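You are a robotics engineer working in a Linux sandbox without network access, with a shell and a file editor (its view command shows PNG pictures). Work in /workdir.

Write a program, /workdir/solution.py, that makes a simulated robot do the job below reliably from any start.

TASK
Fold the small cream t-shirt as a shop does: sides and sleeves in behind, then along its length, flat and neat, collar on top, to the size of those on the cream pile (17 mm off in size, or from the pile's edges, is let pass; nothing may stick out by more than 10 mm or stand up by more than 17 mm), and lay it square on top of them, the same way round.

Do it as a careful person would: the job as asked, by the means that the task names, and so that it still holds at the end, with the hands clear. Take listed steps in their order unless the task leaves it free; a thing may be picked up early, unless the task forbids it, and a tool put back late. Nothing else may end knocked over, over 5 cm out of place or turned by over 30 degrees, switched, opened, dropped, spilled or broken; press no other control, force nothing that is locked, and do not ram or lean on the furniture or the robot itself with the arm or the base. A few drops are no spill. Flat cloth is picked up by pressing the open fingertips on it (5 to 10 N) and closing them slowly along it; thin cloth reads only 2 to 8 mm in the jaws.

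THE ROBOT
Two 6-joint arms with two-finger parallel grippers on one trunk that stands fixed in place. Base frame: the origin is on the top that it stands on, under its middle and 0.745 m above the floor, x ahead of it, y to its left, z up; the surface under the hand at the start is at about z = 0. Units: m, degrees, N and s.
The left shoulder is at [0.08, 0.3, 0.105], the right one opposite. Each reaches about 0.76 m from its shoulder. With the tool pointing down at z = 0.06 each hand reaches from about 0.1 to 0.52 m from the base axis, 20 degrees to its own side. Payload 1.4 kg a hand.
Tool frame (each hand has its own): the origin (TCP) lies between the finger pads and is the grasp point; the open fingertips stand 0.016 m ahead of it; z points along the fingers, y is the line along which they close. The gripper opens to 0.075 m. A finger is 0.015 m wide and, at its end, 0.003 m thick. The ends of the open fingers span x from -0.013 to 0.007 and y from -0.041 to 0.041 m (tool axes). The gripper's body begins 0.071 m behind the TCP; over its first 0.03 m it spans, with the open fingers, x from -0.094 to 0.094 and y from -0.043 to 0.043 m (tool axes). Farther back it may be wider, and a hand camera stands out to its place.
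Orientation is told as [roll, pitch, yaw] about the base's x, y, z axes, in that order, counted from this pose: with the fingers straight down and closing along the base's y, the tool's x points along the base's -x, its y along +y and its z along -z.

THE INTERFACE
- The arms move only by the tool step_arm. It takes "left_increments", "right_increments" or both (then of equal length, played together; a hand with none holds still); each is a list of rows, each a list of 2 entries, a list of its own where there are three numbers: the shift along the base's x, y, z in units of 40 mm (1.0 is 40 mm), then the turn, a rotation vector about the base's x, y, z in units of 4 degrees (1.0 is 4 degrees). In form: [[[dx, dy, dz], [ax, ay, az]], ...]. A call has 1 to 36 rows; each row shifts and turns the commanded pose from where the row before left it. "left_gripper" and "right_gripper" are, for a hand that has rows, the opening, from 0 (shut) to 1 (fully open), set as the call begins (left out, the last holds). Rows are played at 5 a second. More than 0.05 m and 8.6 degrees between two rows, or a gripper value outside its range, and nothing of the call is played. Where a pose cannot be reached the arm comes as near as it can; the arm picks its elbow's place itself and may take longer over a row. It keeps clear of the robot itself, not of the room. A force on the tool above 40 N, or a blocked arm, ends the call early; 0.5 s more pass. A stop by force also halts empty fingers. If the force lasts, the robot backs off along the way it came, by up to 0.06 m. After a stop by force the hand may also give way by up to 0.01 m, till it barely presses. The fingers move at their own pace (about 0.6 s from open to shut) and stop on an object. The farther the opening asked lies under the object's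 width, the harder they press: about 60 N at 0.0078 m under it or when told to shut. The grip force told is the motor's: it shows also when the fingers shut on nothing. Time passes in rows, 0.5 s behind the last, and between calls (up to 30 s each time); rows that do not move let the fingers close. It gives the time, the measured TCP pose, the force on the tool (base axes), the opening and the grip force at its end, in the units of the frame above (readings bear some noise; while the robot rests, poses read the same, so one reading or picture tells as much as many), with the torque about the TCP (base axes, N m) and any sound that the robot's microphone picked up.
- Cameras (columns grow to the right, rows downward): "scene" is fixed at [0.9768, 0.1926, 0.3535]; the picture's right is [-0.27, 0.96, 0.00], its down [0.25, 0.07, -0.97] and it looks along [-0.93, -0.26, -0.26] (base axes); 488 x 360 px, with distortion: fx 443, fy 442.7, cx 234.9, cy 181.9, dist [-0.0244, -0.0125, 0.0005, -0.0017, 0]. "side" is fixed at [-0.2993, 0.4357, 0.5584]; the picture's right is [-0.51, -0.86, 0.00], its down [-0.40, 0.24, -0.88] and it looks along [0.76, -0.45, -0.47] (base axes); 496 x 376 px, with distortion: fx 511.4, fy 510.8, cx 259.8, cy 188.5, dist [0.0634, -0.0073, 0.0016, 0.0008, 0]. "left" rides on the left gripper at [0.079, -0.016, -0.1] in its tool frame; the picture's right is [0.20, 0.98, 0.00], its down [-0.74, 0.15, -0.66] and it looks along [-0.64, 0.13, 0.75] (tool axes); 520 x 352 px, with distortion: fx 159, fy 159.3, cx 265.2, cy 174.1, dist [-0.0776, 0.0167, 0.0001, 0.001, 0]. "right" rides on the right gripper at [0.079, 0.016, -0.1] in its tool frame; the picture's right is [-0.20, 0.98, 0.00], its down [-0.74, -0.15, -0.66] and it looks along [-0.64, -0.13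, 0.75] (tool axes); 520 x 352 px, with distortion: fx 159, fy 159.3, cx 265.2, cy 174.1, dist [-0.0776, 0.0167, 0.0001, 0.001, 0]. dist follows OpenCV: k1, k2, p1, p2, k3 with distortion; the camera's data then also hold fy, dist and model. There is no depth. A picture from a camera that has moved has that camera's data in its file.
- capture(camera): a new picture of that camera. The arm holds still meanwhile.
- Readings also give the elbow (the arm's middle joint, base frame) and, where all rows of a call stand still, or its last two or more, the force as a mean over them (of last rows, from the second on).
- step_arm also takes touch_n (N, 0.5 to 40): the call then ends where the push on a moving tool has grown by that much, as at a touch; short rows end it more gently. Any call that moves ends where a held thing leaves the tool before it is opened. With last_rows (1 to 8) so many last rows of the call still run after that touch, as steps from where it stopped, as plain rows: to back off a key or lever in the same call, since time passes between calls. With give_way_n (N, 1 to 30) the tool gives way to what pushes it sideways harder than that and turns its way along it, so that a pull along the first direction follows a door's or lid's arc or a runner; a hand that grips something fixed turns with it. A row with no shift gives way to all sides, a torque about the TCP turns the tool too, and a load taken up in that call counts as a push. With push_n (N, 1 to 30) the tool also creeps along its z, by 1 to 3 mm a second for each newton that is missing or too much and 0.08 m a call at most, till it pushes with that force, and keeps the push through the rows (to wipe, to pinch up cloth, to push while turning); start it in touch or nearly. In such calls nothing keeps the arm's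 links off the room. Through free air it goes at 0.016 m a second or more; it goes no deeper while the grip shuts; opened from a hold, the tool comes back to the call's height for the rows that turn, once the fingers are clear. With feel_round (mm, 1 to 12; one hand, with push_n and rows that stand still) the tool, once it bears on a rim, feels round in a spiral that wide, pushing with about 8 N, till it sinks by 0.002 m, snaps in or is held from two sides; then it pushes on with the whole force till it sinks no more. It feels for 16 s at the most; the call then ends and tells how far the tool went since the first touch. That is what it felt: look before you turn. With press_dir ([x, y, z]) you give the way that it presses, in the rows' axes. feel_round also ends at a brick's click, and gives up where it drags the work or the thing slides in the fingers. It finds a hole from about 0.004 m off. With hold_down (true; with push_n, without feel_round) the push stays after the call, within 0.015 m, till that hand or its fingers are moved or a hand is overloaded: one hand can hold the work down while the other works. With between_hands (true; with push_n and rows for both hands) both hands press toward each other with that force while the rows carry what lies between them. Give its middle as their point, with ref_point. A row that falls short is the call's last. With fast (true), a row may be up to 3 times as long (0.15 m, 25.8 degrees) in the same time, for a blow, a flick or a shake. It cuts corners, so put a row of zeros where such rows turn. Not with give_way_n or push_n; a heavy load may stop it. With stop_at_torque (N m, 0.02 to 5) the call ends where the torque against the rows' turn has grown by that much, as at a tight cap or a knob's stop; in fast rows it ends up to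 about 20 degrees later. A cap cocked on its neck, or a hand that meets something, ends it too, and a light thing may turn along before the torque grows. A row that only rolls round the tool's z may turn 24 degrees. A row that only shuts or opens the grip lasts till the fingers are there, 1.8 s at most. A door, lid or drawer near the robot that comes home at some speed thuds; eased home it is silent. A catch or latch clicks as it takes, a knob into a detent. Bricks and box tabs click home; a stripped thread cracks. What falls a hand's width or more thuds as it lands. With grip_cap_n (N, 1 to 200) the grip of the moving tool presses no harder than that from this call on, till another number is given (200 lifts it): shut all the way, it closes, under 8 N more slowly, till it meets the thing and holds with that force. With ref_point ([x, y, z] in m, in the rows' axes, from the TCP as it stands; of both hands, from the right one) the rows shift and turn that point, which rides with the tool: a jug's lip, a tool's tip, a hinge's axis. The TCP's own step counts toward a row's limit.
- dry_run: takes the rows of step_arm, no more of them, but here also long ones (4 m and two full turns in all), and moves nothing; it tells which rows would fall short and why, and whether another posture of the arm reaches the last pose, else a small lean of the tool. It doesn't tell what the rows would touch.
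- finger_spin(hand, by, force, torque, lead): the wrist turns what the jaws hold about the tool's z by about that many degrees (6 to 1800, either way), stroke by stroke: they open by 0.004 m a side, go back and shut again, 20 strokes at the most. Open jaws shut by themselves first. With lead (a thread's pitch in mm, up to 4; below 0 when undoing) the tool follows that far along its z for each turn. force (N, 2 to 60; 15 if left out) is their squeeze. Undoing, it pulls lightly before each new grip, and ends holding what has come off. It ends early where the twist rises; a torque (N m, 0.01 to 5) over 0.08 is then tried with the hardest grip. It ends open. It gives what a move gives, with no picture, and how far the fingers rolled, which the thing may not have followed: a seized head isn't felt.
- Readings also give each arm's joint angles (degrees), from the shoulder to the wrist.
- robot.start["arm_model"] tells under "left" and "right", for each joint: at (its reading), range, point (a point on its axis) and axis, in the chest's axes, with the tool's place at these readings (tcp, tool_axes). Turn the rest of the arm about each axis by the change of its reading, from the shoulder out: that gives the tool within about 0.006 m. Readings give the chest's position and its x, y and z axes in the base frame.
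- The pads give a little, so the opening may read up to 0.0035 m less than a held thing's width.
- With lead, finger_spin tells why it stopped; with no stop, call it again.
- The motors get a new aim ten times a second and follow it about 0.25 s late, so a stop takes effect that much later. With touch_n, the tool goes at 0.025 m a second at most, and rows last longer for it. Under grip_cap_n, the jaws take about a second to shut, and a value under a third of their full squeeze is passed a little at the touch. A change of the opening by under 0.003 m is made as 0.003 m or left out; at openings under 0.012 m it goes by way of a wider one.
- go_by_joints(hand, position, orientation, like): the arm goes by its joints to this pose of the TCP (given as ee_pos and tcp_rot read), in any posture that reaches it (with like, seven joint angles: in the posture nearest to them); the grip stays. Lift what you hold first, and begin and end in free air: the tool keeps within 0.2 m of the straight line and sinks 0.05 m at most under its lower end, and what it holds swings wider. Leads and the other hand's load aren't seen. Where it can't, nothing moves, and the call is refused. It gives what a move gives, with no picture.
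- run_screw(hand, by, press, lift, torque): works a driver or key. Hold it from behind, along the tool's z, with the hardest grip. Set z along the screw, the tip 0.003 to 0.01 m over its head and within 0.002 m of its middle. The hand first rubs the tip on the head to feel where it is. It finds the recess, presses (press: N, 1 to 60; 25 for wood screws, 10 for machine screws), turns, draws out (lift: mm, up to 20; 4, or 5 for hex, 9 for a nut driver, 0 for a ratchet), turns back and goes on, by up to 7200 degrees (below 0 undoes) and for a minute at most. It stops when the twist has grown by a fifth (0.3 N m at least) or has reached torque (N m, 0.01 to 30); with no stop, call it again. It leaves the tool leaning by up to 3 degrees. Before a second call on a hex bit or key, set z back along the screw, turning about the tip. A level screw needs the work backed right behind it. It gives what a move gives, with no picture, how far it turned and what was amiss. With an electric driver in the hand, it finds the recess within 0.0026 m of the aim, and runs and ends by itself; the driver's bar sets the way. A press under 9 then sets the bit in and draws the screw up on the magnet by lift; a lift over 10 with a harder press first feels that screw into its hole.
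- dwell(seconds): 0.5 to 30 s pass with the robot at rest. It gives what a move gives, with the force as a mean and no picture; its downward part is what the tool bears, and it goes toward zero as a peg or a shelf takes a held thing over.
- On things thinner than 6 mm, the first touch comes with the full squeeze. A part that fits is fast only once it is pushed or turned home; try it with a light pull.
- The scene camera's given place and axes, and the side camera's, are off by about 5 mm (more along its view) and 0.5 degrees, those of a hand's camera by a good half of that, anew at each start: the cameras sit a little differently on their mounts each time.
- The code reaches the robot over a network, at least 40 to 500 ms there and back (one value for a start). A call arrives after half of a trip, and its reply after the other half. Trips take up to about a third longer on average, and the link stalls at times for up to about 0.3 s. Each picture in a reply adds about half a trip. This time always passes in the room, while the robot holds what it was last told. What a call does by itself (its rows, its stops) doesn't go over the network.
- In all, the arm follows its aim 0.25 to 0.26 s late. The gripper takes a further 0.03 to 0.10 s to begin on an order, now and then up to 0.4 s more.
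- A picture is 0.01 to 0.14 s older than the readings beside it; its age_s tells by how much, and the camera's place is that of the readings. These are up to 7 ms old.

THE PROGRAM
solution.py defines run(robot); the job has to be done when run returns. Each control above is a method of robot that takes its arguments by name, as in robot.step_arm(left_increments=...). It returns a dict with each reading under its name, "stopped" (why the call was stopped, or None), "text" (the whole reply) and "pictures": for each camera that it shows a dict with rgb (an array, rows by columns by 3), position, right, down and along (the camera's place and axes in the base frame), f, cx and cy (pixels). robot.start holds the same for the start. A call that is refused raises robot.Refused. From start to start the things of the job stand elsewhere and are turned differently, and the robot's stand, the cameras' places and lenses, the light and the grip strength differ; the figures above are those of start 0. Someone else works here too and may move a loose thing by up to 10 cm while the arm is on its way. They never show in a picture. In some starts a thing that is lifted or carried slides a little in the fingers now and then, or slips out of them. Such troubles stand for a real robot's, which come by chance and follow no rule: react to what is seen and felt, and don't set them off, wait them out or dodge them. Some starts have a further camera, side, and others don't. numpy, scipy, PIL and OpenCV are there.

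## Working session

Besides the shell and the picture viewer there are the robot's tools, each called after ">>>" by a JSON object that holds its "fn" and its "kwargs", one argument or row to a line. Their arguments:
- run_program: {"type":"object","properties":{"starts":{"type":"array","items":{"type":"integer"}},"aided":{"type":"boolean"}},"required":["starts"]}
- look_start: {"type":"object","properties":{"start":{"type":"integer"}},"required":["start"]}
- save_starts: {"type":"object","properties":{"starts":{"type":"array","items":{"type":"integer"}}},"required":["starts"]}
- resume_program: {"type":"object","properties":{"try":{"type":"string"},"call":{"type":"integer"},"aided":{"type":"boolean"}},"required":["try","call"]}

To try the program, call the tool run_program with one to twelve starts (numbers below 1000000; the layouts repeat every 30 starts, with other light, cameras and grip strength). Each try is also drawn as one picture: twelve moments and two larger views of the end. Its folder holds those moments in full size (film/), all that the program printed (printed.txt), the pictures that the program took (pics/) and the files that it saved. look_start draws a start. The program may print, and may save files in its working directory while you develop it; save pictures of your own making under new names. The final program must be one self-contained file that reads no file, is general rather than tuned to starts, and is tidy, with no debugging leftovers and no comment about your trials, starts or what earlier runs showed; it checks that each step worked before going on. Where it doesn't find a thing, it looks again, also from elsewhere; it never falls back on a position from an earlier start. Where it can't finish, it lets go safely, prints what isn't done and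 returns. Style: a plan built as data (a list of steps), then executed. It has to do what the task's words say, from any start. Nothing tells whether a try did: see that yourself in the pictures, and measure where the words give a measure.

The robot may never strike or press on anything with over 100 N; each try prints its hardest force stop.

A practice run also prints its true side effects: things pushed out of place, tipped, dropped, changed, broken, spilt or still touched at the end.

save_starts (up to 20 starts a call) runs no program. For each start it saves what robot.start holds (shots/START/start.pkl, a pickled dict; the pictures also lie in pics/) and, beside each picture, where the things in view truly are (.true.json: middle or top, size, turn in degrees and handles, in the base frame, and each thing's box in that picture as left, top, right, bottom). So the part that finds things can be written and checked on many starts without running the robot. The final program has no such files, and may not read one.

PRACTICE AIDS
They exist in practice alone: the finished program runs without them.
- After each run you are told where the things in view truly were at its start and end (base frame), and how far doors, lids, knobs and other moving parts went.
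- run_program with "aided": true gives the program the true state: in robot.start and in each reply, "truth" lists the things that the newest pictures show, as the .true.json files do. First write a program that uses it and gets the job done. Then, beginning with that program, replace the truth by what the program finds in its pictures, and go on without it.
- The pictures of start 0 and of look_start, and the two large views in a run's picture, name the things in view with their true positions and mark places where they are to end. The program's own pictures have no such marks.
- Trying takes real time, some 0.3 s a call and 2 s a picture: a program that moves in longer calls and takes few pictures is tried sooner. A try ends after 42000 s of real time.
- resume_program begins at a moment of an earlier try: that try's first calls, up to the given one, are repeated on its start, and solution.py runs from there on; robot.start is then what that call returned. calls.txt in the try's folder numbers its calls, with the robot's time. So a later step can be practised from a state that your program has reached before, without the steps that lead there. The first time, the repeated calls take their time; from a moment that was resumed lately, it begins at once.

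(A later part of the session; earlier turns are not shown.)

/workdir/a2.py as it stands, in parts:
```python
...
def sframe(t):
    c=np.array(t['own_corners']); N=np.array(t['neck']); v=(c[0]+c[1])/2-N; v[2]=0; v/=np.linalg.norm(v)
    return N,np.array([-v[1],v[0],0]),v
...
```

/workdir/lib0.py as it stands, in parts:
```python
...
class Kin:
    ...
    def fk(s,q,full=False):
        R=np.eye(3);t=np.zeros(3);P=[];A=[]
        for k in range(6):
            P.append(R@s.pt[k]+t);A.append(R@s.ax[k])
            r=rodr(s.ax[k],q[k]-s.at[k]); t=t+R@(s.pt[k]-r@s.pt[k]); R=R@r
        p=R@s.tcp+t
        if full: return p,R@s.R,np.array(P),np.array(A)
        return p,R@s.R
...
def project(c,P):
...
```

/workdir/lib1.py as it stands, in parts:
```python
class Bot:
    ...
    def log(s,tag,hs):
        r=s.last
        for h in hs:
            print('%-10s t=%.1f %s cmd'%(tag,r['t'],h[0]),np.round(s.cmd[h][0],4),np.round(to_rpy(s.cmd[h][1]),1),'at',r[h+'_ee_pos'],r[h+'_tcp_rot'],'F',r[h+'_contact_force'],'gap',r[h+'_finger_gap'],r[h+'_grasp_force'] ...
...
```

View /workdir/v/a.jpg

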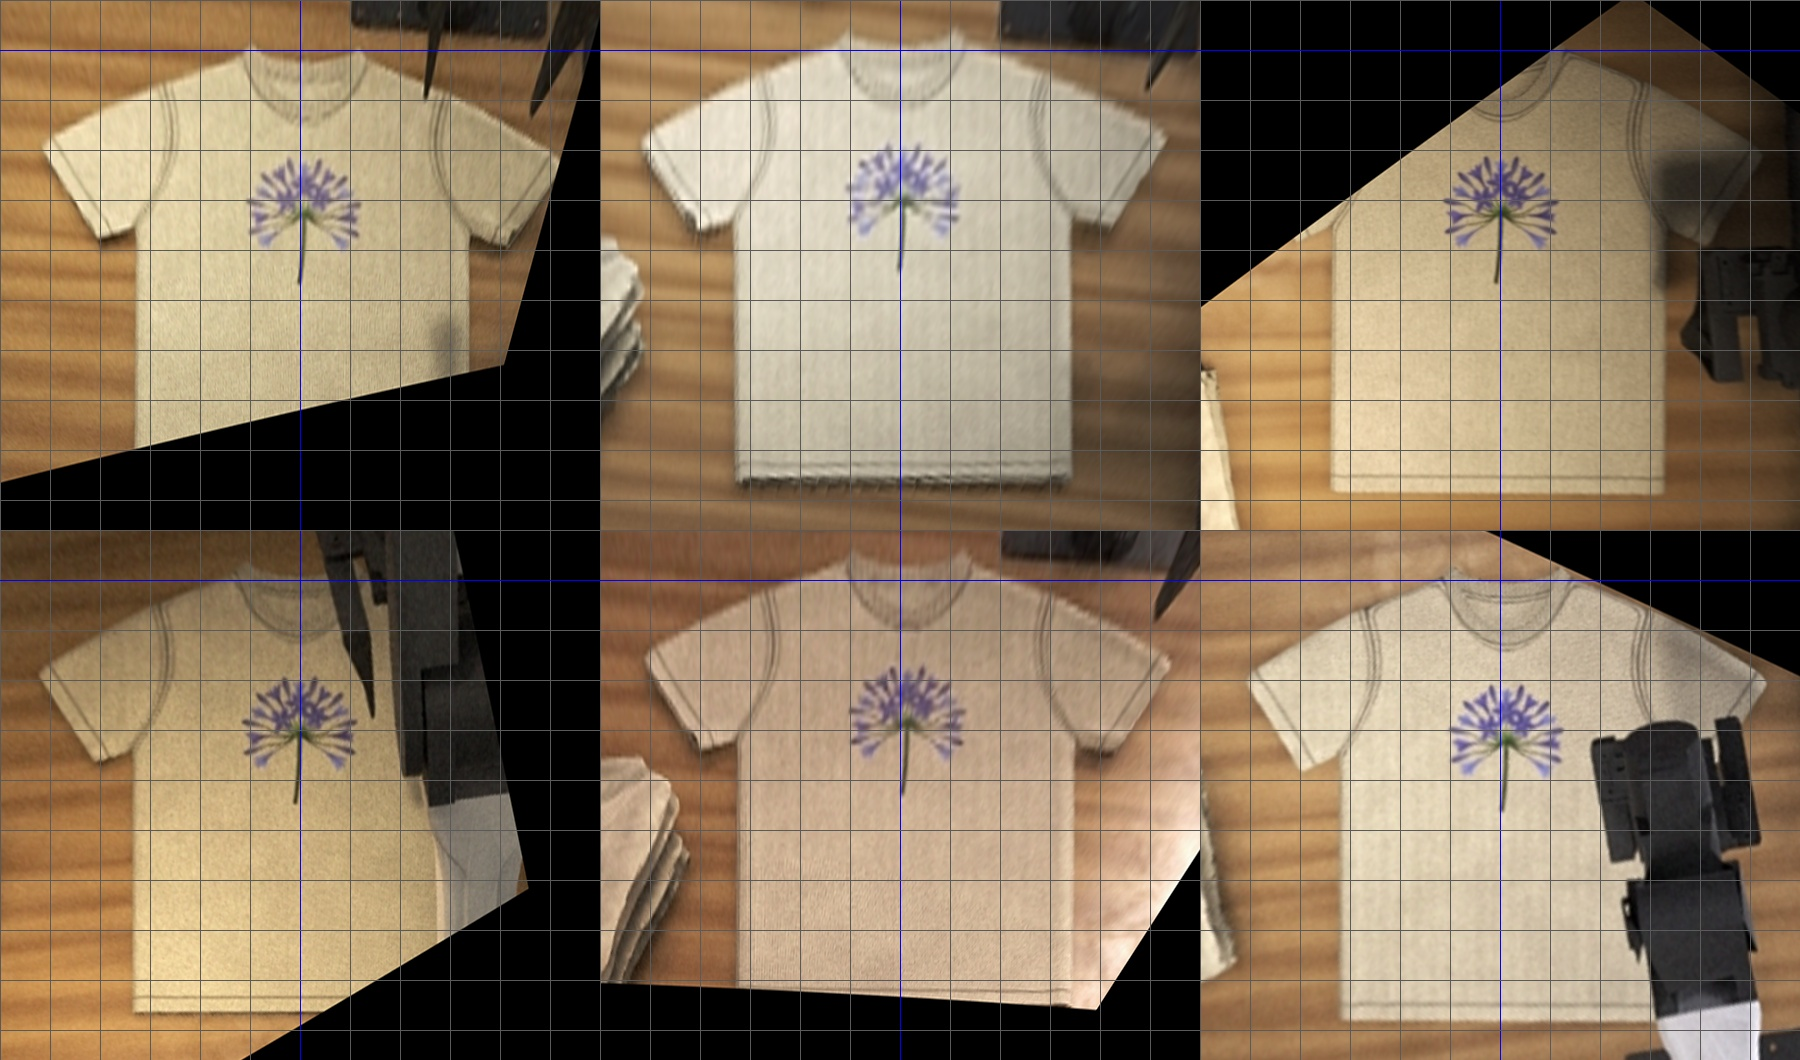

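```bash
cd /workdir; cat > a4.py <<'E'
from a2 import *
from scipy.optimize import least_squares
from scipy.ndimage import map_coordinates
HALF=np.array([(0,0),(0.03,-0.003),(0.055,-0.012),(0.066,-0.002),(0.135,0.027),(0.257,0.094),(0.202,0.183),(0.167,0.170),(0.1664,0.4342),(0,0.4342)])
def outline(half,step=0.008):
    poly=np.vstack([half,(half*[-1,1])[-2:0:-1]]); P=[];Nn=[];I=[]
    for i in range(len(poly)):
        a,b=poly[i],poly[(i+1)%len(poly)]; L=np.linalg.norm(b-a); n=max(1,int(L/step))
        for k in range(n): P.append(a+(b-a)*(k+.5)/n); Nn.append(np.array([b[1]-a[1],a[0]-b[0]])/L); I.append((i,(k+.5)/n))
    return np.array(P),np.array(Nn),I
def moved(c,x):
    R=Rot.from_rotvec(x[:3]).as_matrix(); d=dict(c)
    for k in ('right','down','along'): d[k]=R@c[k]
    d['position']=c['position']+x[3:6]; return d
def feats(c):
    f=cv2.GaussianBlur(c['rgb'].astype(np.float32),(0,0),0.8)+3
    return np.log(f[...,0]/f[...,2]),f[...,0]
def samp(im,uv): return map_coordinates(im,[uv[...,1],uv[...,0]],order=1,cval=np.nan)
def fit(c,fr,half=HALF):
    N,u,v=fr; P,Nn,_=outline(half); W=N+P[:,:1]*u+P[:,1:]*v; Wn=Nn[:,:1]*u+Nn[:,1:]*v
    ch,br=feats(c); dark=br<np.percentile(br,95)*0.27
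    def uvn(x):
        d=moved(c,x); a=project(d,W); t=project(d,W+0.002*np.cross(Wn,[0,0,1]))-a; o=project(d,W+0.002*Wn)-a
        n=np.c_[t[:,1],-t[:,0]]; n/=np.linalg.norm(n,axis=1)[:,None]+1e-9; n*=np.sign((n*o).sum(1))[:,None]; return a,n
    chd=np.where(dark,np.nan,ch)
    best=(-1,None)
    for rx in np.radians(np.arange(-6,6.1,1.5)):
      for ry in np.radians(np.arange(-6,6.1,1.5)):
        for rz in np.radians(np.arange(-4,4.1,2)):
            x=np.r_[rx,ry,rz,0,0,0]; a,n=uvn(x); s=np.nansum(np.clip(samp(chd,a+4*n)-samp(chd,a-4*n),-.1,0.3))
            if s>best[0]: best=(s,x)
    x=best[1]
    for rng in (10,6,4,3):
        a,n=uvn(x); ts=np.arange(-rng,rng+.1,0.25)
        g=samp(chd,a[:,None]+(ts[:,None]+1.5)*n[:,None])-samp(chd,a[:,None]+(ts[:,None]-1.5)*n[:,None])
        ok=~np.isnan(g).any(1); g=np.nan_to_num(g); m=g.max(1); ok&=m>0.12
        w=np.clip(g-0.6*m[:,None],0,None); t=(w*ts).sum(1)/(w.sum(1)+1e-9); e=a+t[:,None]*n
        res=lambda x:np.r_[((project(moved(c,x),W[ok])-e[ok])*n[ok]).sum(1),x[:3]/0.1,x[3:]/0.03]
        s=least_squares(res,x,loss='cauchy',f_scale=0.7); x=s.x
    r=res(x)[:-6]; cov=np.linalg.inv(s.jac.T@s.jac)
    return x,ok,e,n,np.median(np.abs(r)) if len(r) else 9,cov
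if __name__=='__main__':
    out={}
    for S in (18,26,12,48):
        d=pickle.load(open(f'runs/007_start{S}/cal.pkl','rb')); fr=sframe([t for t in d['start']['truth'] if 'neck' in t][0])
        out[S]=[]
        for r in d['recs']:
            x,ok,e,n,md,cov=fit(r['pic'],fr); out[S].append((x,ok,e,n,md,cov))
            if S==18:
                h=r['h'];p=np.array(r['cap'][h+'_ee_pos']); c=r['pic']['position']; dp=c+x[3:]+Rot.from_rotvec(x[:3]).apply(p-c)-p
                print(h[0],np.round(np.degrees(x[:3]),1),np.round(x[3:]*1e3),'tcp',np.round(dp*1e3),ok.sum(),'%.2f'%md,np.round(np.degrees(np.sqrt(np.diag(cov)[:3])).max(),1),np.round(r['cap'][h+'_joint angles'])[[0,1,3,4,5,6]])
    pickle.dump(out,open('fit4.pkl','wb'))
E
time python3 a4.py
```

```text
Traceback (most recent call last):
  File "/workdir/a4.py", line 50, in <module>
    h=r['h'];p=np.array(r['cap'][h+'_ee_pos']); c=r['pic']['position']; dp=c+x[3:]+Rot.from_rotvec(x[:3]).apply(p-c)-p
                        ~~~~~~~~^^^^^^^^^^^^^
KeyError: 'left_ee_pos'

real	0m0.630s
user	0m0.632s
sys	0m0.107s
```

```bash
cd /workdir; python3 -c "
import pickle
d=pickle.load(open('runs/007_start18/cal.pkl','rb')); print({k:v for k,v in d['recs'][0]['cap'].items() if k!='truth'})"; sed -i "s/r\['cap'\]/r['r']/g" a4.py; time python3 a4.py
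```

```text
{'stopped': None, 'text': 'taken', 'taken': ''}
l [ 2.   5.4 -1.4] [27. 17. -7.] tcp [ 17.  18. -15.] 100 0.27 0.5 [36. -4. 96. 67. 75. 47.]
l [ 5.3  2.4 -1.2] [16. 10. -6.] tcp [ 11.  15. -17.] 108 0.18 0.5 [ 62.  12.  74.  65. 111. -42.]
l [ 4.6  1.9 -1. ] [13. 17. -6.] tcp [ 10.  21. -15.] 117 0.18 0.4 [ 63.   8.  82.  66.  96. -29.]
l [ 5.5  3.4 -0.3] [20. 13. -6.] tcp [15. 21. -5.] 132 0.37 0.4 [ 65.  28.  67.  81. 100.  96.]
l [ 3.2  4.3 -1.8] [ 28.  24. -11.] tcp [ 22.  24. -22.] 126 0.37 0.3 [50.  2. 87. 57. 88. 32.]
l [ 2.5  3.3 -1.1] [  4.   6. -14.] tcp [ -1.   8. -18.] 113 0.18 0.3 [ 33.   9. 101.  39.  74. -87.]
l [ 1.9  5.  -1.4] [ 17.  17. -11.] tcp [ 10.  17. -21.] 83 0.41 0.6 [32. 23. 73. 50. 73. 36.]
l [ 5.  2. -1.] [21. 15.  2.] tcp [16. 23. -6.] 133 0.15 0.3 [ 72.  29.  68.  77. 106. -24.]
l [ 3.3  5.2 -1.2] [20. 15. -6.] tcp [ 12.  19. -12.] 98 0.33 0.3 [ 46.  -1. 108.  52.  91.  70.]
l [ 5.4  4.1 -1.2] [17.  7.  3.] tcp [10. 14. -6.] 174 0.24 0.3 [49. -5. 91. 70. 82. 47.]
l [ 4.1  4.9 -2.7] [ 27.  -3. -17.] tcp [ 17.   3. -23.] 66 0.16 0.8 [ 46.  27.  78.  46.  79. -81.]
l [ 2.4  2.6 -2.2] [ 17.  33. -33.] tcp [ 15.  33. -34.] 91 0.27 1.4 [ 45.   8.  89.  62. 103.  84.]
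l [ 0.9  3.8 -1. ] [-0.  2. -6.] tcp [ -6.   2. -12.] 142 0.13 0.3 [ 16.   9.  78.  76.  78. -43.]
l [ 2.4  2.6 -0.2] [-1. 12. -1.] tcp [-5. 15. -6.] 111 0.21 0.3 [ 37.  39.  59.  72.  79. -41.]
l [ 3.1  5.2 -1.5] [ 29.  16. -14.] tcp [ 18.  21. -21.] 151 0.59 0.5 [ 53.  26.  58.  78. 110. -62.]
l [ 5.3  2.9 -1.4] [17. 19. -1.] tcp [ 12.  23. -10.] 162 0.26 0.3 [ 64.   8.  72.  83. 105.  31.]
l [ 5.9  2.  -1.5] [24. 13.  1.] tcp [ 18.  21. -10.] 80 0.12 0.4 [ 71.  16.  89.  53. 100. -37.]
l [ 3.1  2.9 -1.1] [  7.   9. -12.] tcp [  2.  13. -17.] 103 0.15 0.4 [ 43.  -5. 103.  58.  77. -71.]
l [ 3.8  3.1 -1.9] [18. 11. -6.] tcp [ 11.  14. -15.] 125 0.39 0.5 [ 52. -23. 112.  67.  96. -45.]
l [ 4.1  3.3 -1.4] [ 13.   9. -13.] tcp [  6.  16. -19.] 108 0.26 0.3 [ 48.  30.  71.  51.  90. -92.]
l [ 1.3  5.  -2.1] [18.  0. -2.] tcp [ 8.  1. -8.] 130 0.30 0.5 [ 18.  -1.  91.  83.  75. -48.]
l [ 3.8  5.6 -1. ] [26.  5.  0.] tcp [15. 12. -2.] 118 0.41 0.4 [ 38.   7. 103.  57.  68.  76.]
r [ 1.5  3.1 -2.1] [ 12.  -4. -15.] tcp [ 12.  -6. -18.] 135 0.50 0.3 [ 12.  -2.  82.  70.  84. -48.]
r [-3.7 -1.  -5.4] [-20.  17.  -0.] tcp [-11.   6.  -4.] 87 0.35 0.9 [ 30.  44.  48.  79.  74. -26.]
r [ 0.1  3.3 -1.7] [18.  2.  5.] tcp [14. -1. -1.] 137 0.38 0.4 [ 17. -19.  95.  83.  92.  19.]
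r [-0.8  1.  -2.4] [-2. -5. -0.] tcp [-0. -8. -2.] 146 0.24 0.2 [ 26.   6.  99.  74.  83. -40.]
r [ 1.3  2.6 -1.2] [14.  1. -6.] tcp [ 13.  -1. -11.] 125 0.35 0.4 [  5. -24. 125.  46.  82.  -6.]
r [ 0.8  3.4 -2.1] [14. -3. -7.] tcp [ 11.  -5. -12.] 127 0.55 0.3 [  9.  10.  84.  69.  80. -22.]
r [ 2.   2.  -1.8] [  4. -10. -17.] tcp [  4.  -9. -16.] 108 0.28 0.3 [ 19.  19.  70.  71.  87. -62.]
r [ 3.4  5.9 -1.6] [27. -6. 12.] tcp [15. -2.  3.] 102 0.41 0.8 [-18. -21. 120.  60.  64.  47.]
r [-1.7  1.1 -1.4] [ 3. -9.  2.] tcp [  4. -12.  -2.] 146 0.51 0.3 [ 63.  -9. 117.  50.  96.   1.]
r [ 1.8 -0.2 -0.5] [ -2. -16. -21.] tcp [ -1. -16. -20.] 95 0.32 0.9 [23. 12. 68. 73. 95. 18.]
r [-0.5  1.6 -1.7] [11. -8. -0.] tcp [ 10. -11.  -3.] 105 0.50 0.3 [ 50.   8. 104.  56. 109. -22.]
r [-1.8  1.8 -1.7] [ 9.  4. -2.] tcp [ 4. -0. -2.] 110 0.27 0.3 [32. 14. 83. 84. 85. 75.]
r [-1.   2.4 -1.2] [ 4. -5.  1.] tcp [ 4. -7. -4.] 146 0.43 0.2 [ 31. -17. 129.  38.  80. -30.]
r [-0.7  1.9 -2.8] [ 2. -0. -1.] tcp [ 0. -7. -5.] 150 0.44 0.3 [ 53. -28. 116.  59. 102.  57.]
r [-2.2  2.5 -3. ] [ 9. 13.  7.] tcp [3. 6. 6.] 143 0.49 0.3 [ 26. -15. 104.  82.  89.  54.]
r [-2.5  2.1 -1.9] [ 5.  6. -1.] tcp [ 1. -1. -3.] 155 0.31 0.4 [32.  7. 88. 70. 72. 58.]
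r [-0.4  0.8 -2.1] [-2. -1. -0.] tcp [-2. -5. -2.] 160 0.21 0.4 [ 29.  -5.  97.  85. 100. -20.]
r [-1.7  1.5 -2.3] [ 6. -4.  6.] tcp [ 7. -7.  3.] 174 0.28 0.4 [ 52. -24. 109.  80.  97. -61.]
r [-1.3  0.6 -2.3] [ 4. -5. -4.] tcp [ 5. -7. -6.] 135 0.34 0.5 [ 56.  18.  72.  73. 110. -91.]
r [-1.8  1.6 -1.9] [ 3. -2.  3.] tcp [ 2. -7. -0.] 153 0.40 0.4 [37. 11. 90. 77. 81. -5.]
r [ 0.1  1.6 -2.1] [-2. -1. -4.] tcp [-1. -3. -5.] 172 0.30 0.4 [  5. -18. 106.  82.  78. -81.]
r [-0.9  4.2 -2. ] [17. -3.  3.] tcp [14. -7. -4.] 133 0.45 0.4 [26. -0. 85. 69. 67. 20.]
real	0m23.140s
user	0m22.724s
sys	0m0.122s
```

```bash
cd /workdir; cat > a5.py <<'E'
from a4 import *
FIT=pickle.load(open('fit4.pkl','rb'))
J=[0,1,3,4,5,6]
def prep(S,h):
    d=pickle.load(open(f'runs/007_start{S}/cal.pkl','rb')); fr=sframe([t for t in d['start']['truth'] if 'neck' in t][0]); K=Kin(d['start'],h); out=[]; qp=None
    for r,f in zip(d['recs'],FIT[S]):
        if r['h']!=h: continue
        q=np.radians(np.array(r['r'][h+'_joint angles'])[J]); p,R,P,A=K.fk(q,True)
        # gravity torque: point masses
        ms=[(1,(P[1]+P[2])/2,1.2),(2,(P[2]+P[3])/2,1.0),(3,P[4],0.45),(4,P[5],0.4),(5,p+R@[-0.035,0,-0.1],0.6)]
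        tau=np.array([sum(m*np.cross(c-P[j],[0,0,-9.8])@A[j] for k,c,m in ms if k>=j) for j in range(6)])
        out.append(dict(c=r['pic'],q=q,P=P,A=A,p=p,R=R,tau=tau,f=f,dq=np.zeros(6) if qp is None else np.sign(q-qp),rp=np.array(r['r'][h+'_ee_pos']))); qp=q
    return fr,out
def delta(o,dq,mount):
    c=o['c']['position']; w=dq@o['A']+o['R']@mount[:3]; t=dq@np.cross(o['A'],c-o['P'])+o['R']@mount[3:]
    return np.r_[w,t]
if __name__=='__main__':
  P0,Nn,I=outline(HALF); I=np.array(I)
  for model in ('off','off+tau','off+tau+sign','off+tau+sign+dir'):
    print(model)
    for S in (18,26,12,48):
      for h in ('left','right'):
        fr,O=prep(S,h); N,u,v=fr; W=N+P0[:,:1]*u+P0[:,1:]*v
        def pose(o,z):
            dq=z[:6].copy()
            if 'tau' in model: dq+=z[12:18]*o['tau']
            if 'sign' in model: dq+=z[18:24]*np.tanh(o['tau']/0.05)
            if 'dir' in model: dq+=z[24:30]*o['dq']
            return delta(o,dq,z[6:12])
        def res(z):
            r=[((project(moved(o['c'],pose(o,z)),W[o['f'][1]])-o['f'][2][o['f'][1]])*o['f'][3][o['f'][1]]).sum(1) for o in O]
            return np.r_[np.concatenate(r),z[:6]/0.01,z[6:9]/0.002,z[9:12]/0.001,z[12:]/0.01]
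        z=least_squares(res,np.zeros(30),loss='soft_l1',f_scale=1).x
        z=least_squares(res,z,loss='cauchy',f_scale=1).x
        r=res(z)[:-30]; f=lambda a:' '.join('%5.2f'%k for k in np.degrees(a))
        print(S,h[0],'med %.2f p90 %.2f'%(np.median(abs(r)),np.percentile(abs(r),90)),'off',f(z[:6]),'| tau',f(z[13:18]),'| sg',f(z[19:24]),'| dir',f(z[24:30]) if 'dir' in model else '')
E
time python3 a5.py
```

```text
off
18 l med 1.26 p90 4.41 off -2.12  0.50 -0.47  4.89 -0.63 -2.47 | tau  0.00  0.00  0.00  0.00  0.00 | sg  0.00  0.00  0.00  0.00  0.00 | dir 
18 r med 1.07 p90 3.28 off -0.74  1.47 -0.24  0.65  0.14  1.63 | tau  0.00  0.00  0.00  0.00  0.00 | sg  0.00  0.00  0.00  0.00  0.00 | dir 
26 l med 0.64 p90 2.02 off -0.91  1.59 -0.92  0.87 -1.08 -0.50 | tau  0.00  0.00  0.00  0.00  0.00 | sg  0.00  0.00  0.00  0.00  0.00 | dir 
26 r med 1.36 p90 5.14 off -1.34  2.59 -1.57  3.52  0.38 -3.02 | tau  0.00  0.00  0.00  0.00  0.00 | sg  0.00  0.00  0.00  0.00  0.00 | dir 
12 l med 0.80 p90 3.31 off -0.85  0.50  0.95 -1.84 -2.12 -2.13 | tau  0.00  0.00  0.00  0.00  0.00 | sg  0.00  0.00  0.00  0.00  0.00 | dir 
12 r med 0.80 p90 2.73 off  0.09  0.74  0.44 -2.45 -1.65 -0.39 | tau  0.00  0.00  0.00  0.00  0.00 | sg  0.00  0.00  0.00  0.00  0.00 | dir 
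48 l med 1.30 p90 4.75 off -2.33  1.05 -0.79  4.69 -1.23 -2.53 | tau  0.00  0.00  0.00  0.00  0.00 | sg  0.00  0.00  0.00  0.00  0.00 | dir 
48 r med 0.79 p90 2.82 off -0.79  1.05 -0.44  1.37  0.05  1.60 | tau  0.00  0.00  0.00  0.00  0.00 | sg  0.00  0.00  0.00  0.00  0.00 | dir 
off+tau
18 l med 1.12 p90 3.98 off -2.24  1.61 -4.66  5.81 -0.85 -2.74 | tau -0.06  0.36  1.48 -0.23 -37.51 | sg  0.00  0.00  0.00  0.00  0.00 | dir 
18 r med 0.98 p90 2.92 off -0.96  1.24 -2.82  1.41  0.05  1.31 | tau -0.01  0.34  0.37 -0.08 -11.97 | sg  0.00  0.00  0.00  0.00  0.00 | dir 
26 l med 0.61 p90 2.00 off -0.85  1.72 -3.11  1.22 -0.94 -0.44 | tau -0.01  0.30  0.34  0.72 -0.23 | sg  0.00  0.00  0.00  0.00  0.00 | dir 
26 r med 1.09 p90 4.80 off -1.32  4.32 -8.20  5.84  0.12 -2.93 | tau -0.15  0.66  0.77  0.17 15.31 | sg  0.00  0.00  0.00  0.00  0.00 | dir 
12 l med 0.66 p90 2.75 off -0.55 -2.74  2.00 -2.02 -1.85 -1.99 | tau  0.14 -0.00  1.00  2.59 -0.19 | sg  0.00  0.00  0.00  0.00  0.00 | dir 
12 r med 0.55 p90 2.51 off  0.14 -3.18  3.29 -3.25 -1.57 -0.42 | tau  0.17 -0.13  0.72  1.66  0.14 | sg  0.00  0.00  0.00  0.00  0.00 | dir 
48 l med 1.17 p90 4.00 off -1.93  2.48 -0.01  4.58 -0.63 -2.88 | tau -0.08 -0.42  1.61 -2.07 -0.29 | sg  0.00  0.00  0.00  0.00  0.00 | dir 
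48 r med 0.73 p90 2.47 off -0.66  1.25 -1.55  1.91  0.24  1.76 | tau -0.03  0.02  0.75  1.06 14.03 | sg  0.00  0.00  0.00  0.00  0.00 | dir 
off+tau+sign
18 l med 1.02 p90 4.11 off -2.33  0.27 -0.34  0.08 -0.94 -2.88 | tau -0.05 -0.12  1.81  4.53  0.00 | sg  1.20 -0.34  3.99 -0.71 -1.23 | dir 
18 r med 0.98 p90 2.92 off -0.92  0.29 -2.46  0.11  0.04  1.36 | tau -0.01  0.29  0.38 -2.50 -0.01 | sg  1.12 -0.13  1.24  0.29 -0.26 | dir 
26 l med 0.61 p90 1.96 off -0.85  1.43 -0.11  0.40 -0.94 -0.44 | tau -0.01  0.30  0.32  0.37 -0.01 | sg  0.23 -2.97  0.81  0.06 -0.14 | dir 
26 r med 1.08 p90 4.82 off -1.32  0.08 -0.04  5.83  0.12 -2.95 | tau -0.16  0.67  0.77  0.44 -0.00 | sg  4.31 -8.26  0.06 -0.04  0.93 | dir 
12 l med 0.67 p90 2.73 off -0.52 -2.83  0.14 -1.58 -1.81 -1.95 | tau  0.15 -0.05  1.11  3.35 -0.00 | sg -0.12  2.33 -0.64 -0.10 -0.21 | dir 
12 r med 0.55 p90 2.53 off  0.14 -0.11  3.34 -0.10 -1.56 -0.42 | tau  0.17 -0.16  0.70  0.68 -0.01 | sg -2.94  0.10 -3.21  0.12  0.02 | dir 
48 l med 1.12 p90 4.39 off -1.88  2.45  0.23  4.14 -0.71 -3.00 | tau -0.10 -0.42  1.37 -5.17 -0.04 | sg  0.13  0.23  0.08  0.46 -1.13 | dir 
48 r med 0.73 p90 2.50 off -0.65  0.44 -1.29  0.19  0.22  1.73 | tau -0.03  0.03  0.72  0.11  0.02 | sg  0.75 -0.25  1.75  0.15  0.74 | dir 
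off+tau+sign+dir
18 l med 0.94 p90 4.00 off -2.23  0.96 -0.30  4.32 -1.01 -2.74 | tau -0.04 -0.23  2.05  3.71 -0.00 | sg  0.34 -0.30  0.08 -0.44 -1.48 | dir -0.27 -0.11 -0.04 -0.11 -0.07  0.16
18 r med 0.75 p90 2.56 off -0.65  0.31 -0.19  0.08  0.23  1.72 | tau -0.01 -0.02  0.59 -0.83  0.01 | sg  1.06 -1.69  2.15 -0.00  0.91 | dir -0.38 -0.17 -0.11 -0.18 -0.26  0.35
26 l med 0.60 p90 1.73 off -0.94  1.29 -2.25  0.30 -1.03 -0.53 | tau -0.01  0.15  0.26  1.59  0.00 | sg  0.25 -0.15  1.11 -0.01 -0.25 | dir -0.05 -0.05 -0.02 -0.09  0.10 -0.09
26 r med 0.98 p90 3.44 off -1.24  0.06 -0.06  0.06  0.17 -2.67 | tau -0.23  0.24  0.63 -0.74 -0.01 | sg  5.72 -5.82  5.27  0.01  0.08 | dir -0.58 -0.05  0.02 -0.09 -0.13 -0.31
12 l med 0.66 p90 2.67 off -0.57 -0.10  0.11 -2.49 -1.81 -1.88 | tau  0.13 -0.04  0.97  3.28 -0.00 | sg -3.28  2.99 -0.05 -0.03 -0.21 | dir -0.18 -0.00 -0.07 -0.02 -0.07  0.07
12 r med 0.48 p90 2.59 off  0.18 -0.13  4.01 -3.50 -1.56 -0.37 | tau  0.16 -0.27  0.65  1.09 -0.00 | sg -2.55  0.08 -0.09 -0.04  0.17 | dir -0.12 -0.03 -0.01 -0.03 -0.12  0.12
48 l med 1.02 p90 3.89 off -1.78  0.14  0.20  0.08 -0.67 -2.75 | tau -0.09 -0.42  1.70 -2.46 -0.04 | sg  2.33  0.20  3.93  0.24 -1.00 | dir -0.21 -0.40 -0.27  0.11 -0.01 -0.27
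48 r med 0.64 p90 2.32 off -0.48  1.33 -0.06  2.75  0.33  1.83 | tau -0.04  0.57  0.48  2.86  0.02 | sg  0.25 -5.39  0.12 -0.14  0.58 | dir -0.32  0.04  0.04  0.12 -0.07 -0.13
real	1m0.829s
user	1m56.430s
sys	0m0.255s
```

```bash
cd /workdir; cat > a6.py <<'E'
from a5 import *
import sys
P0,Nn,I=outline(HALF)
for S,h in ((26,'right'),(48,'left')):
    fr,O=prep(S,h); N,u,v=fr; W=N+P0[:,:1]*u+P0[:,1:]*v
    def r1(o,dq,m): return ((project(moved(o['c'],delta(o,dq,m)),W[o['f'][1]])-o['f'][2][o['f'][1]])*o['f'][3][o['f'][1]]).sum(1)
    z=least_squares(lambda z:np.r_[np.concatenate([r1(o,z[:6],z[6:]) for o in O]),z[:6]/.01,z[6:9]/.002,z[9:]/.001],np.zeros(12),loss='soft_l1').x
    print(S,h,np.round(np.degrees(z[:9]),2),np.round(z[9:]*1e3,1))
    for o in O:
        d=least_squares(lambda d:np.r_[r1(o,z[:6]+d,z[6:]),d/0.005],np.zeros(6),loss='soft_l1').x
        f=lambda a,p=1:' '.join('%5.*f'%(p,k) for k in a)
        x=delta(o,d,np.zeros(6)); tp=d@np.cross(o['A'],o['p']-o['P'])
        print(f(np.degrees(d)),'|tcp',f(tp*1e3,0),'|%.2f'%np.median(abs(r1(o,z[:6]+d,z[6:]))),'|tau',f(o['tau'][3:],2),'|dir',f(o['dq'],0),'|q',f(np.degrees(o['q']),0),'|',f((o['rp']-o['p'])*1e3,0))
E
python3 a6.py
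```

```text
26 right [-1.18  2.57 -1.56  3.65  0.57 -2.83 -1.2   0.65  0.01] [-9.5 -9.3  7.6]
  0.8   0.6  -0.2  -2.3   0.0  -0.7 |tcp     8     6    -3 |0.39 |tau  0.29  0.12 -0.01 |dir     0     0     0     0     0     0 |q     6    22    86    67    82    56 |     0    -0     0
 -1.7   1.5  -2.7   1.8  -1.2  -1.7 |tcp     9    -2     3 |0.53 |tau  0.71 -0.11 -0.01 |dir     1    -1     1    -1     1     1 |q    56     7   105    46   108    56 |    -0     0     0
  0.1   2.3  -0.7  -1.3  -0.4  -0.3 |tcp     9     6    -5 |0.55 |tau  0.71 -0.12  0.01 |dir    -1    -1    -1     1    -1    -1 |q    27   -11    99    69   106    13 |     0    -0     0
 -0.7  -0.3  -0.3  -0.2  -0.3  -1.5 |tcp     4    -2     2 |0.35 |tau  0.32 -0.17  0.02 |dir     1     1     1    -1     1    -1 |q    43     2   103    68   107   -24 |     0     0    -0
 -2.7  -0.5  -0.1   0.8  -0.9  -2.7 |tcp     5   -10     2 |0.36 |tau  0.39 -0.01  0.01 |dir     1    -1    -1     1    -1    -1 |q    47    -5    97    80    86   -74 |     0     0    -0
 -1.3   1.9  -3.9   2.8  -0.8  -1.3 |tcp     8    -2     6 |0.71 |tau  0.62 -0.11 -0.01 |dir     1     1    -1    -1     1     1 |q    55    15    80    66   107    61 |     0     0    -0
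  0.0  -0.5   0.9  -0.4  -0.1   0.1 |tcp    -2    -1    -2 |0.49 |tau  0.91 -0.10  0.01 |dir    -1    -1     1    -1    -1    -1 |q    46     1   109    39   102    -6 |     1    -0    -0
 -1.0   1.1  -1.1   0.1  -1.2  -1.4 |tcp     5     0    -1 |0.63 |tau  0.82 -0.10  0.00 |dir    -1    -1    -1     1     1     1 |q    45     0    98    55   104    21 |     0    -0    -0
 -1.3   0.3   0.3  -0.1  -0.2  -1.2 |tcp     5    -4    -3 |0.47 |tau  0.71 -0.08  0.02 |dir     1    -1     1     1    -1    -1 |q    60    -6   100    65    94   -60 |     0     0     0
 -0.8   0.7  -1.2  -0.1  -1.2  -1.8 |tcp     6     1     1 |0.63 |tau  0.58 -0.18  0.02 |dir    -1     1    -1    -1     1     1 |q    43    14    97    52   111    -3 |     0     0    -0
 -1.1   0.3  -0.1  -0.5  -1.4  -1.8 |tcp     4    -1    -1 |0.50 |tau  0.68 -0.04  0.01 |dir    -1    -1     1    -1    -1    -1 |q    35     5   106    49    92   -26 |     1     0    -0
 -0.5   0.3  -0.0   0.4  -0.0  -0.5 |tcp     1    -3    -2 |0.43 |tau  0.88 -0.12 -0.00 |dir     1    -1     1    -1     1     1 |q    60   -14   128    36   108    36 |     0     1     0
 -0.2   1.1  -0.1  -1.0  -0.1  -0.7 |tcp     5     3    -2 |0.49 |tau  0.59 -0.17  0.01 |dir    -1    -1    -1     1     1    -1 |q    43   -18   104    76   112    15 |     0     0     0
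  1.0   0.4   0.1  -0.6  -0.1   1.0 |tcp    -0     8    -3 |0.50 |tau  0.83 -0.05  0.02 |dir    -1     1    -1    -1    -1    -1 |q    26     9    82    62    93   -34 |     0     0    -0
 -1.7   0.7  -0.6   0.2  -0.7  -1.9 |tcp     7    -4    -0 |0.47 |tau  0.68  0.03 -0.01 |dir     1    -1     1    -1    -1     1 |q    41    -7   108    59    88    16 |     0     0    -0
  0.0   0.1  -0.1  -0.1  -0.4  -0.5 |tcp     0     1    -0 |0.56 |tau  0.85 -0.06 -0.01 |dir    -1     1    -1     1     1     1 |q    36    28    41    82   100    29 |     0    -0     0
  0.1   0.0  -0.2  -0.0   0.1   0.4 |tcp    -0     1     1 |0.61 |tau  0.83 -0.09  0.01 |dir     1     1     1    -1     1    -1 |q    42    34    44    75   100   -10 |     1    -0     0
  0.2   0.9  -0.0  -0.7  -0.1   0.2 |tcp     2     4    -4 |0.46 |tau  0.92 -0.08  0.01 |dir    -1    -1     1    -1    -1     1 |q    39     2    93    54    99    -8 |     0     0    -1
  1.0   0.2  -0.0  -0.7  -0.3   0.1 |tcp     2     6    -1 |0.30 |tau  0.49 -0.08  0.01 |dir    -1    -1     1     1    -1    -1 |q    17   -11   101    76    95   -36 |     0     0    -0
  1.0   1.9  -1.9  -0.1   0.1   0.0 |tcp     7     7    -1 |0.40 |tau  0.63  0.17 -0.02 |dir    -1     1    -1    -1    -1     1 |q    11     9    95    56    73    31 |     0     0     0
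 -1.2   0.8   1.3  -1.9  -2.2  -1.7 |tcp     4     2    -7 |0.59 |tau  0.89  0.05  0.02 |dir     1    -1     1    -1     1    -1 |q    17   -24   128    48    78   -74 |     0     0     0
 -1.0  -1.1   0.1   0.7  -0.1  -1.7 |tcp     3    -8     5 |0.43 |tau  0.36 -0.07  0.01 |dir     1     1    -1     1     1     1 |q    58     7    89    75    97    -5 |     0    -0     0
48 left [-2.22  1.59 -1.27  4.83 -0.91 -2.82 -0.11  0.38  0.02] [-7.8  0.2  2. ]
  0.0   0.2   0.2  -1.2  -0.3  -1.2 |tcp     3    -4    -1 |0.54 |tau  0.71 -0.13  0.02 |dir     0     0     0     0     0     0 |q    42    -7   106    60   100   -63 |     0    -0     0
 -0.7  -0.3   0.0  -0.8  -0.9  -1.5 |tcp     5    -0     1 |0.37 |tau  0.45 -0.11  0.01 |dir     1     1    -1     1    -1     1 |q    46    23    79    66    98   -37 |     0     1    -0
 -0.6   0.7   0.1   0.1  -0.9  -1.8 |tcp     1     2    -4 |0.44 |tau  0.89  0.19 -0.03 |dir    -1    -1     1    -1    -1     1 |q    41    -6   124    32    67    21 |     0     0    -0
 -0.5   0.0  -0.4   0.3  -1.4  -1.4 |tcp     1    -1     1 |0.28 |tau  1.02 -0.10  0.03 |dir     1     1    -1     1     1    -1 |q    51    15    91    40    97   -93 |     0     0     0
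 -1.9  -0.5  -0.1   0.9  -0.8  -2.2 |tcp     9     7     2 |0.45 |tau  0.55 -0.11  0.01 |dir     1    -1    -1     1     0     1 |q    75    15    80    72    97   -90 |     0    -0     1
 -1.0  -0.2   0.7  -0.0  -0.8  -2.2 |tcp     2     5    -2 |0.48 |tau  0.73  0.07 -0.01 |dir    -1    -1     1    -1    -1     1 |q    55    -3   101    60    82     5 |     0     0    -0
  0.0   0.9  -0.0  -1.5  -0.8  -1.5 |tcp     3    -5    -3 |0.46 |tau  0.90 -0.04 -0.02 |dir    -1     1    -1    -1     1     1 |q    42    -2    99    54   100    68 |     0    -0    -0
 -0.1  -0.2   1.6  -2.3   0.7  -1.2 |tcp     4    -2    -4 |0.45 |tau  0.53 -0.19  0.02 |dir     1    -1     1     1     1    -1 |q    58   -16   111    70   108   -57 |     0     0    -0
  0.2   0.9  -1.3   0.1   0.0  -1.1 |tcp     4    -3    -0 |0.47 |tau  0.21  0.15 -0.01 |dir    -1     1    -1     1    -1     1 |q    34    18    84    74    72   -16 |     0    -0     0
  1.0   1.5  -0.3  -1.4   0.3  -0.5 |tcp     5    -5    -4 |0.59 |tau  0.45  0.23 -0.02 |dir    -1    -1     1    -1    -1     1 |q    18   -15   114    70    69    67 |    -0     0    -0
  0.2   0.1  -0.0  -0.8  -0.2  -0.1 |tcp     2    -3    -0 |0.17 |tau  0.33  0.09 -0.00 |dir     1     1    -1     1     1    -1 |q    26    10    89    75    76   -55 |    -0    -0    -0
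 -0.1   0.6  -0.0  -0.6   0.2  -1.2 |tcp     4    -1    -2 |0.43 |tau  0.53  0.08 -0.01 |dir     1    -1     1     1     1     1 |q    38    -4    92    78    81     2 |     0    -0     0
  0.4   2.3  -1.1  -0.5  -0.1  -0.4 |tcp     6    -3    -1 |0.45 |tau  0.71  0.22 -0.03 |dir    -1    -1     1    -1    -1     1 |q    17   -29   120    67    68    54 |    -0     0     0
 -0.6  -0.0  -0.6   0.6  -0.3  -0.8 |tcp     2     3     3 |0.46 |tau  0.62  0.03 -0.02 |dir     1     1    -1     1     1     1 |q    57    12    75    76    92    87 |    -0    -0     0
  0.2   1.2  -1.0  -0.7  -0.8  -0.7 |tcp     5    -7    -2 |0.54 |tau  0.43  0.06  0.01 |dir    -1    -1     1    -1    -1    -1 |q    27    11    92    68    78   -91 |     0    -0    -0
 -3.4  -0.8  -0.0  -0.2  -1.6  -4.5 |tcp    12     5     2 |0.30 |tau  0.53 -0.22  0.02 |dir     1    -1     1    -1     1     1 |q    71    -7   121    52   109   -77 |     0     0     0
 -0.5  -0.0  -0.1   0.5  -0.1  -1.3 |tcp     1     4     0 |0.47 |tau  0.42  0.18 -0.02 |dir    -1     1    -1     1    -1     1 |q    47    12    76    82    74    55 |     0     0     0
 -0.2   0.6   0.0  -1.1  -0.9  -1.5 |tcp     2    -4    -3 |0.54 |tau  0.87 -0.03 -0.02 |dir    -1     1     1    -1     1     1 |q    44    12    76    64    99    71 |     0    -0     1
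 -0.3  -0.7   0.4  -0.0  -0.4  -0.9 |tcp    -1     2     0 |0.50 |tau  0.87 -0.10 -0.00 |dir     1    -1     1    -1     1    -1 |q    54   -19   129    41   106    29 |     0     0     0
 -0.1   0.1  -0.1  -0.9  -0.5  -2.3 |tcp     1    -2     1 |0.34 |tau  0.72 -0.08 -0.02 |dir    -1     1    -1     1    -1     1 |q    51    30    74    55   105    91 |     1     0     0
  0.2   0.2   0.8  -1.1  -0.9   0.0 |tcp    -0    -4    -4 |0.28 |tau  0.90  0.09  0.00 |dir    -1    -1     1    -1    -1    -1 |q    29     2    95    53    77   -22 |     0    -0    -0
 -1.9   0.9  -0.4  -0.3  -2.1  -1.7 |tcp     7     2    -2 |0.61 |tau  0.98  0.02 -0.02 |dir     1    -1     1     1     1     1 |q    51    -3    97    54    93    57 |     0    -0    -0
```

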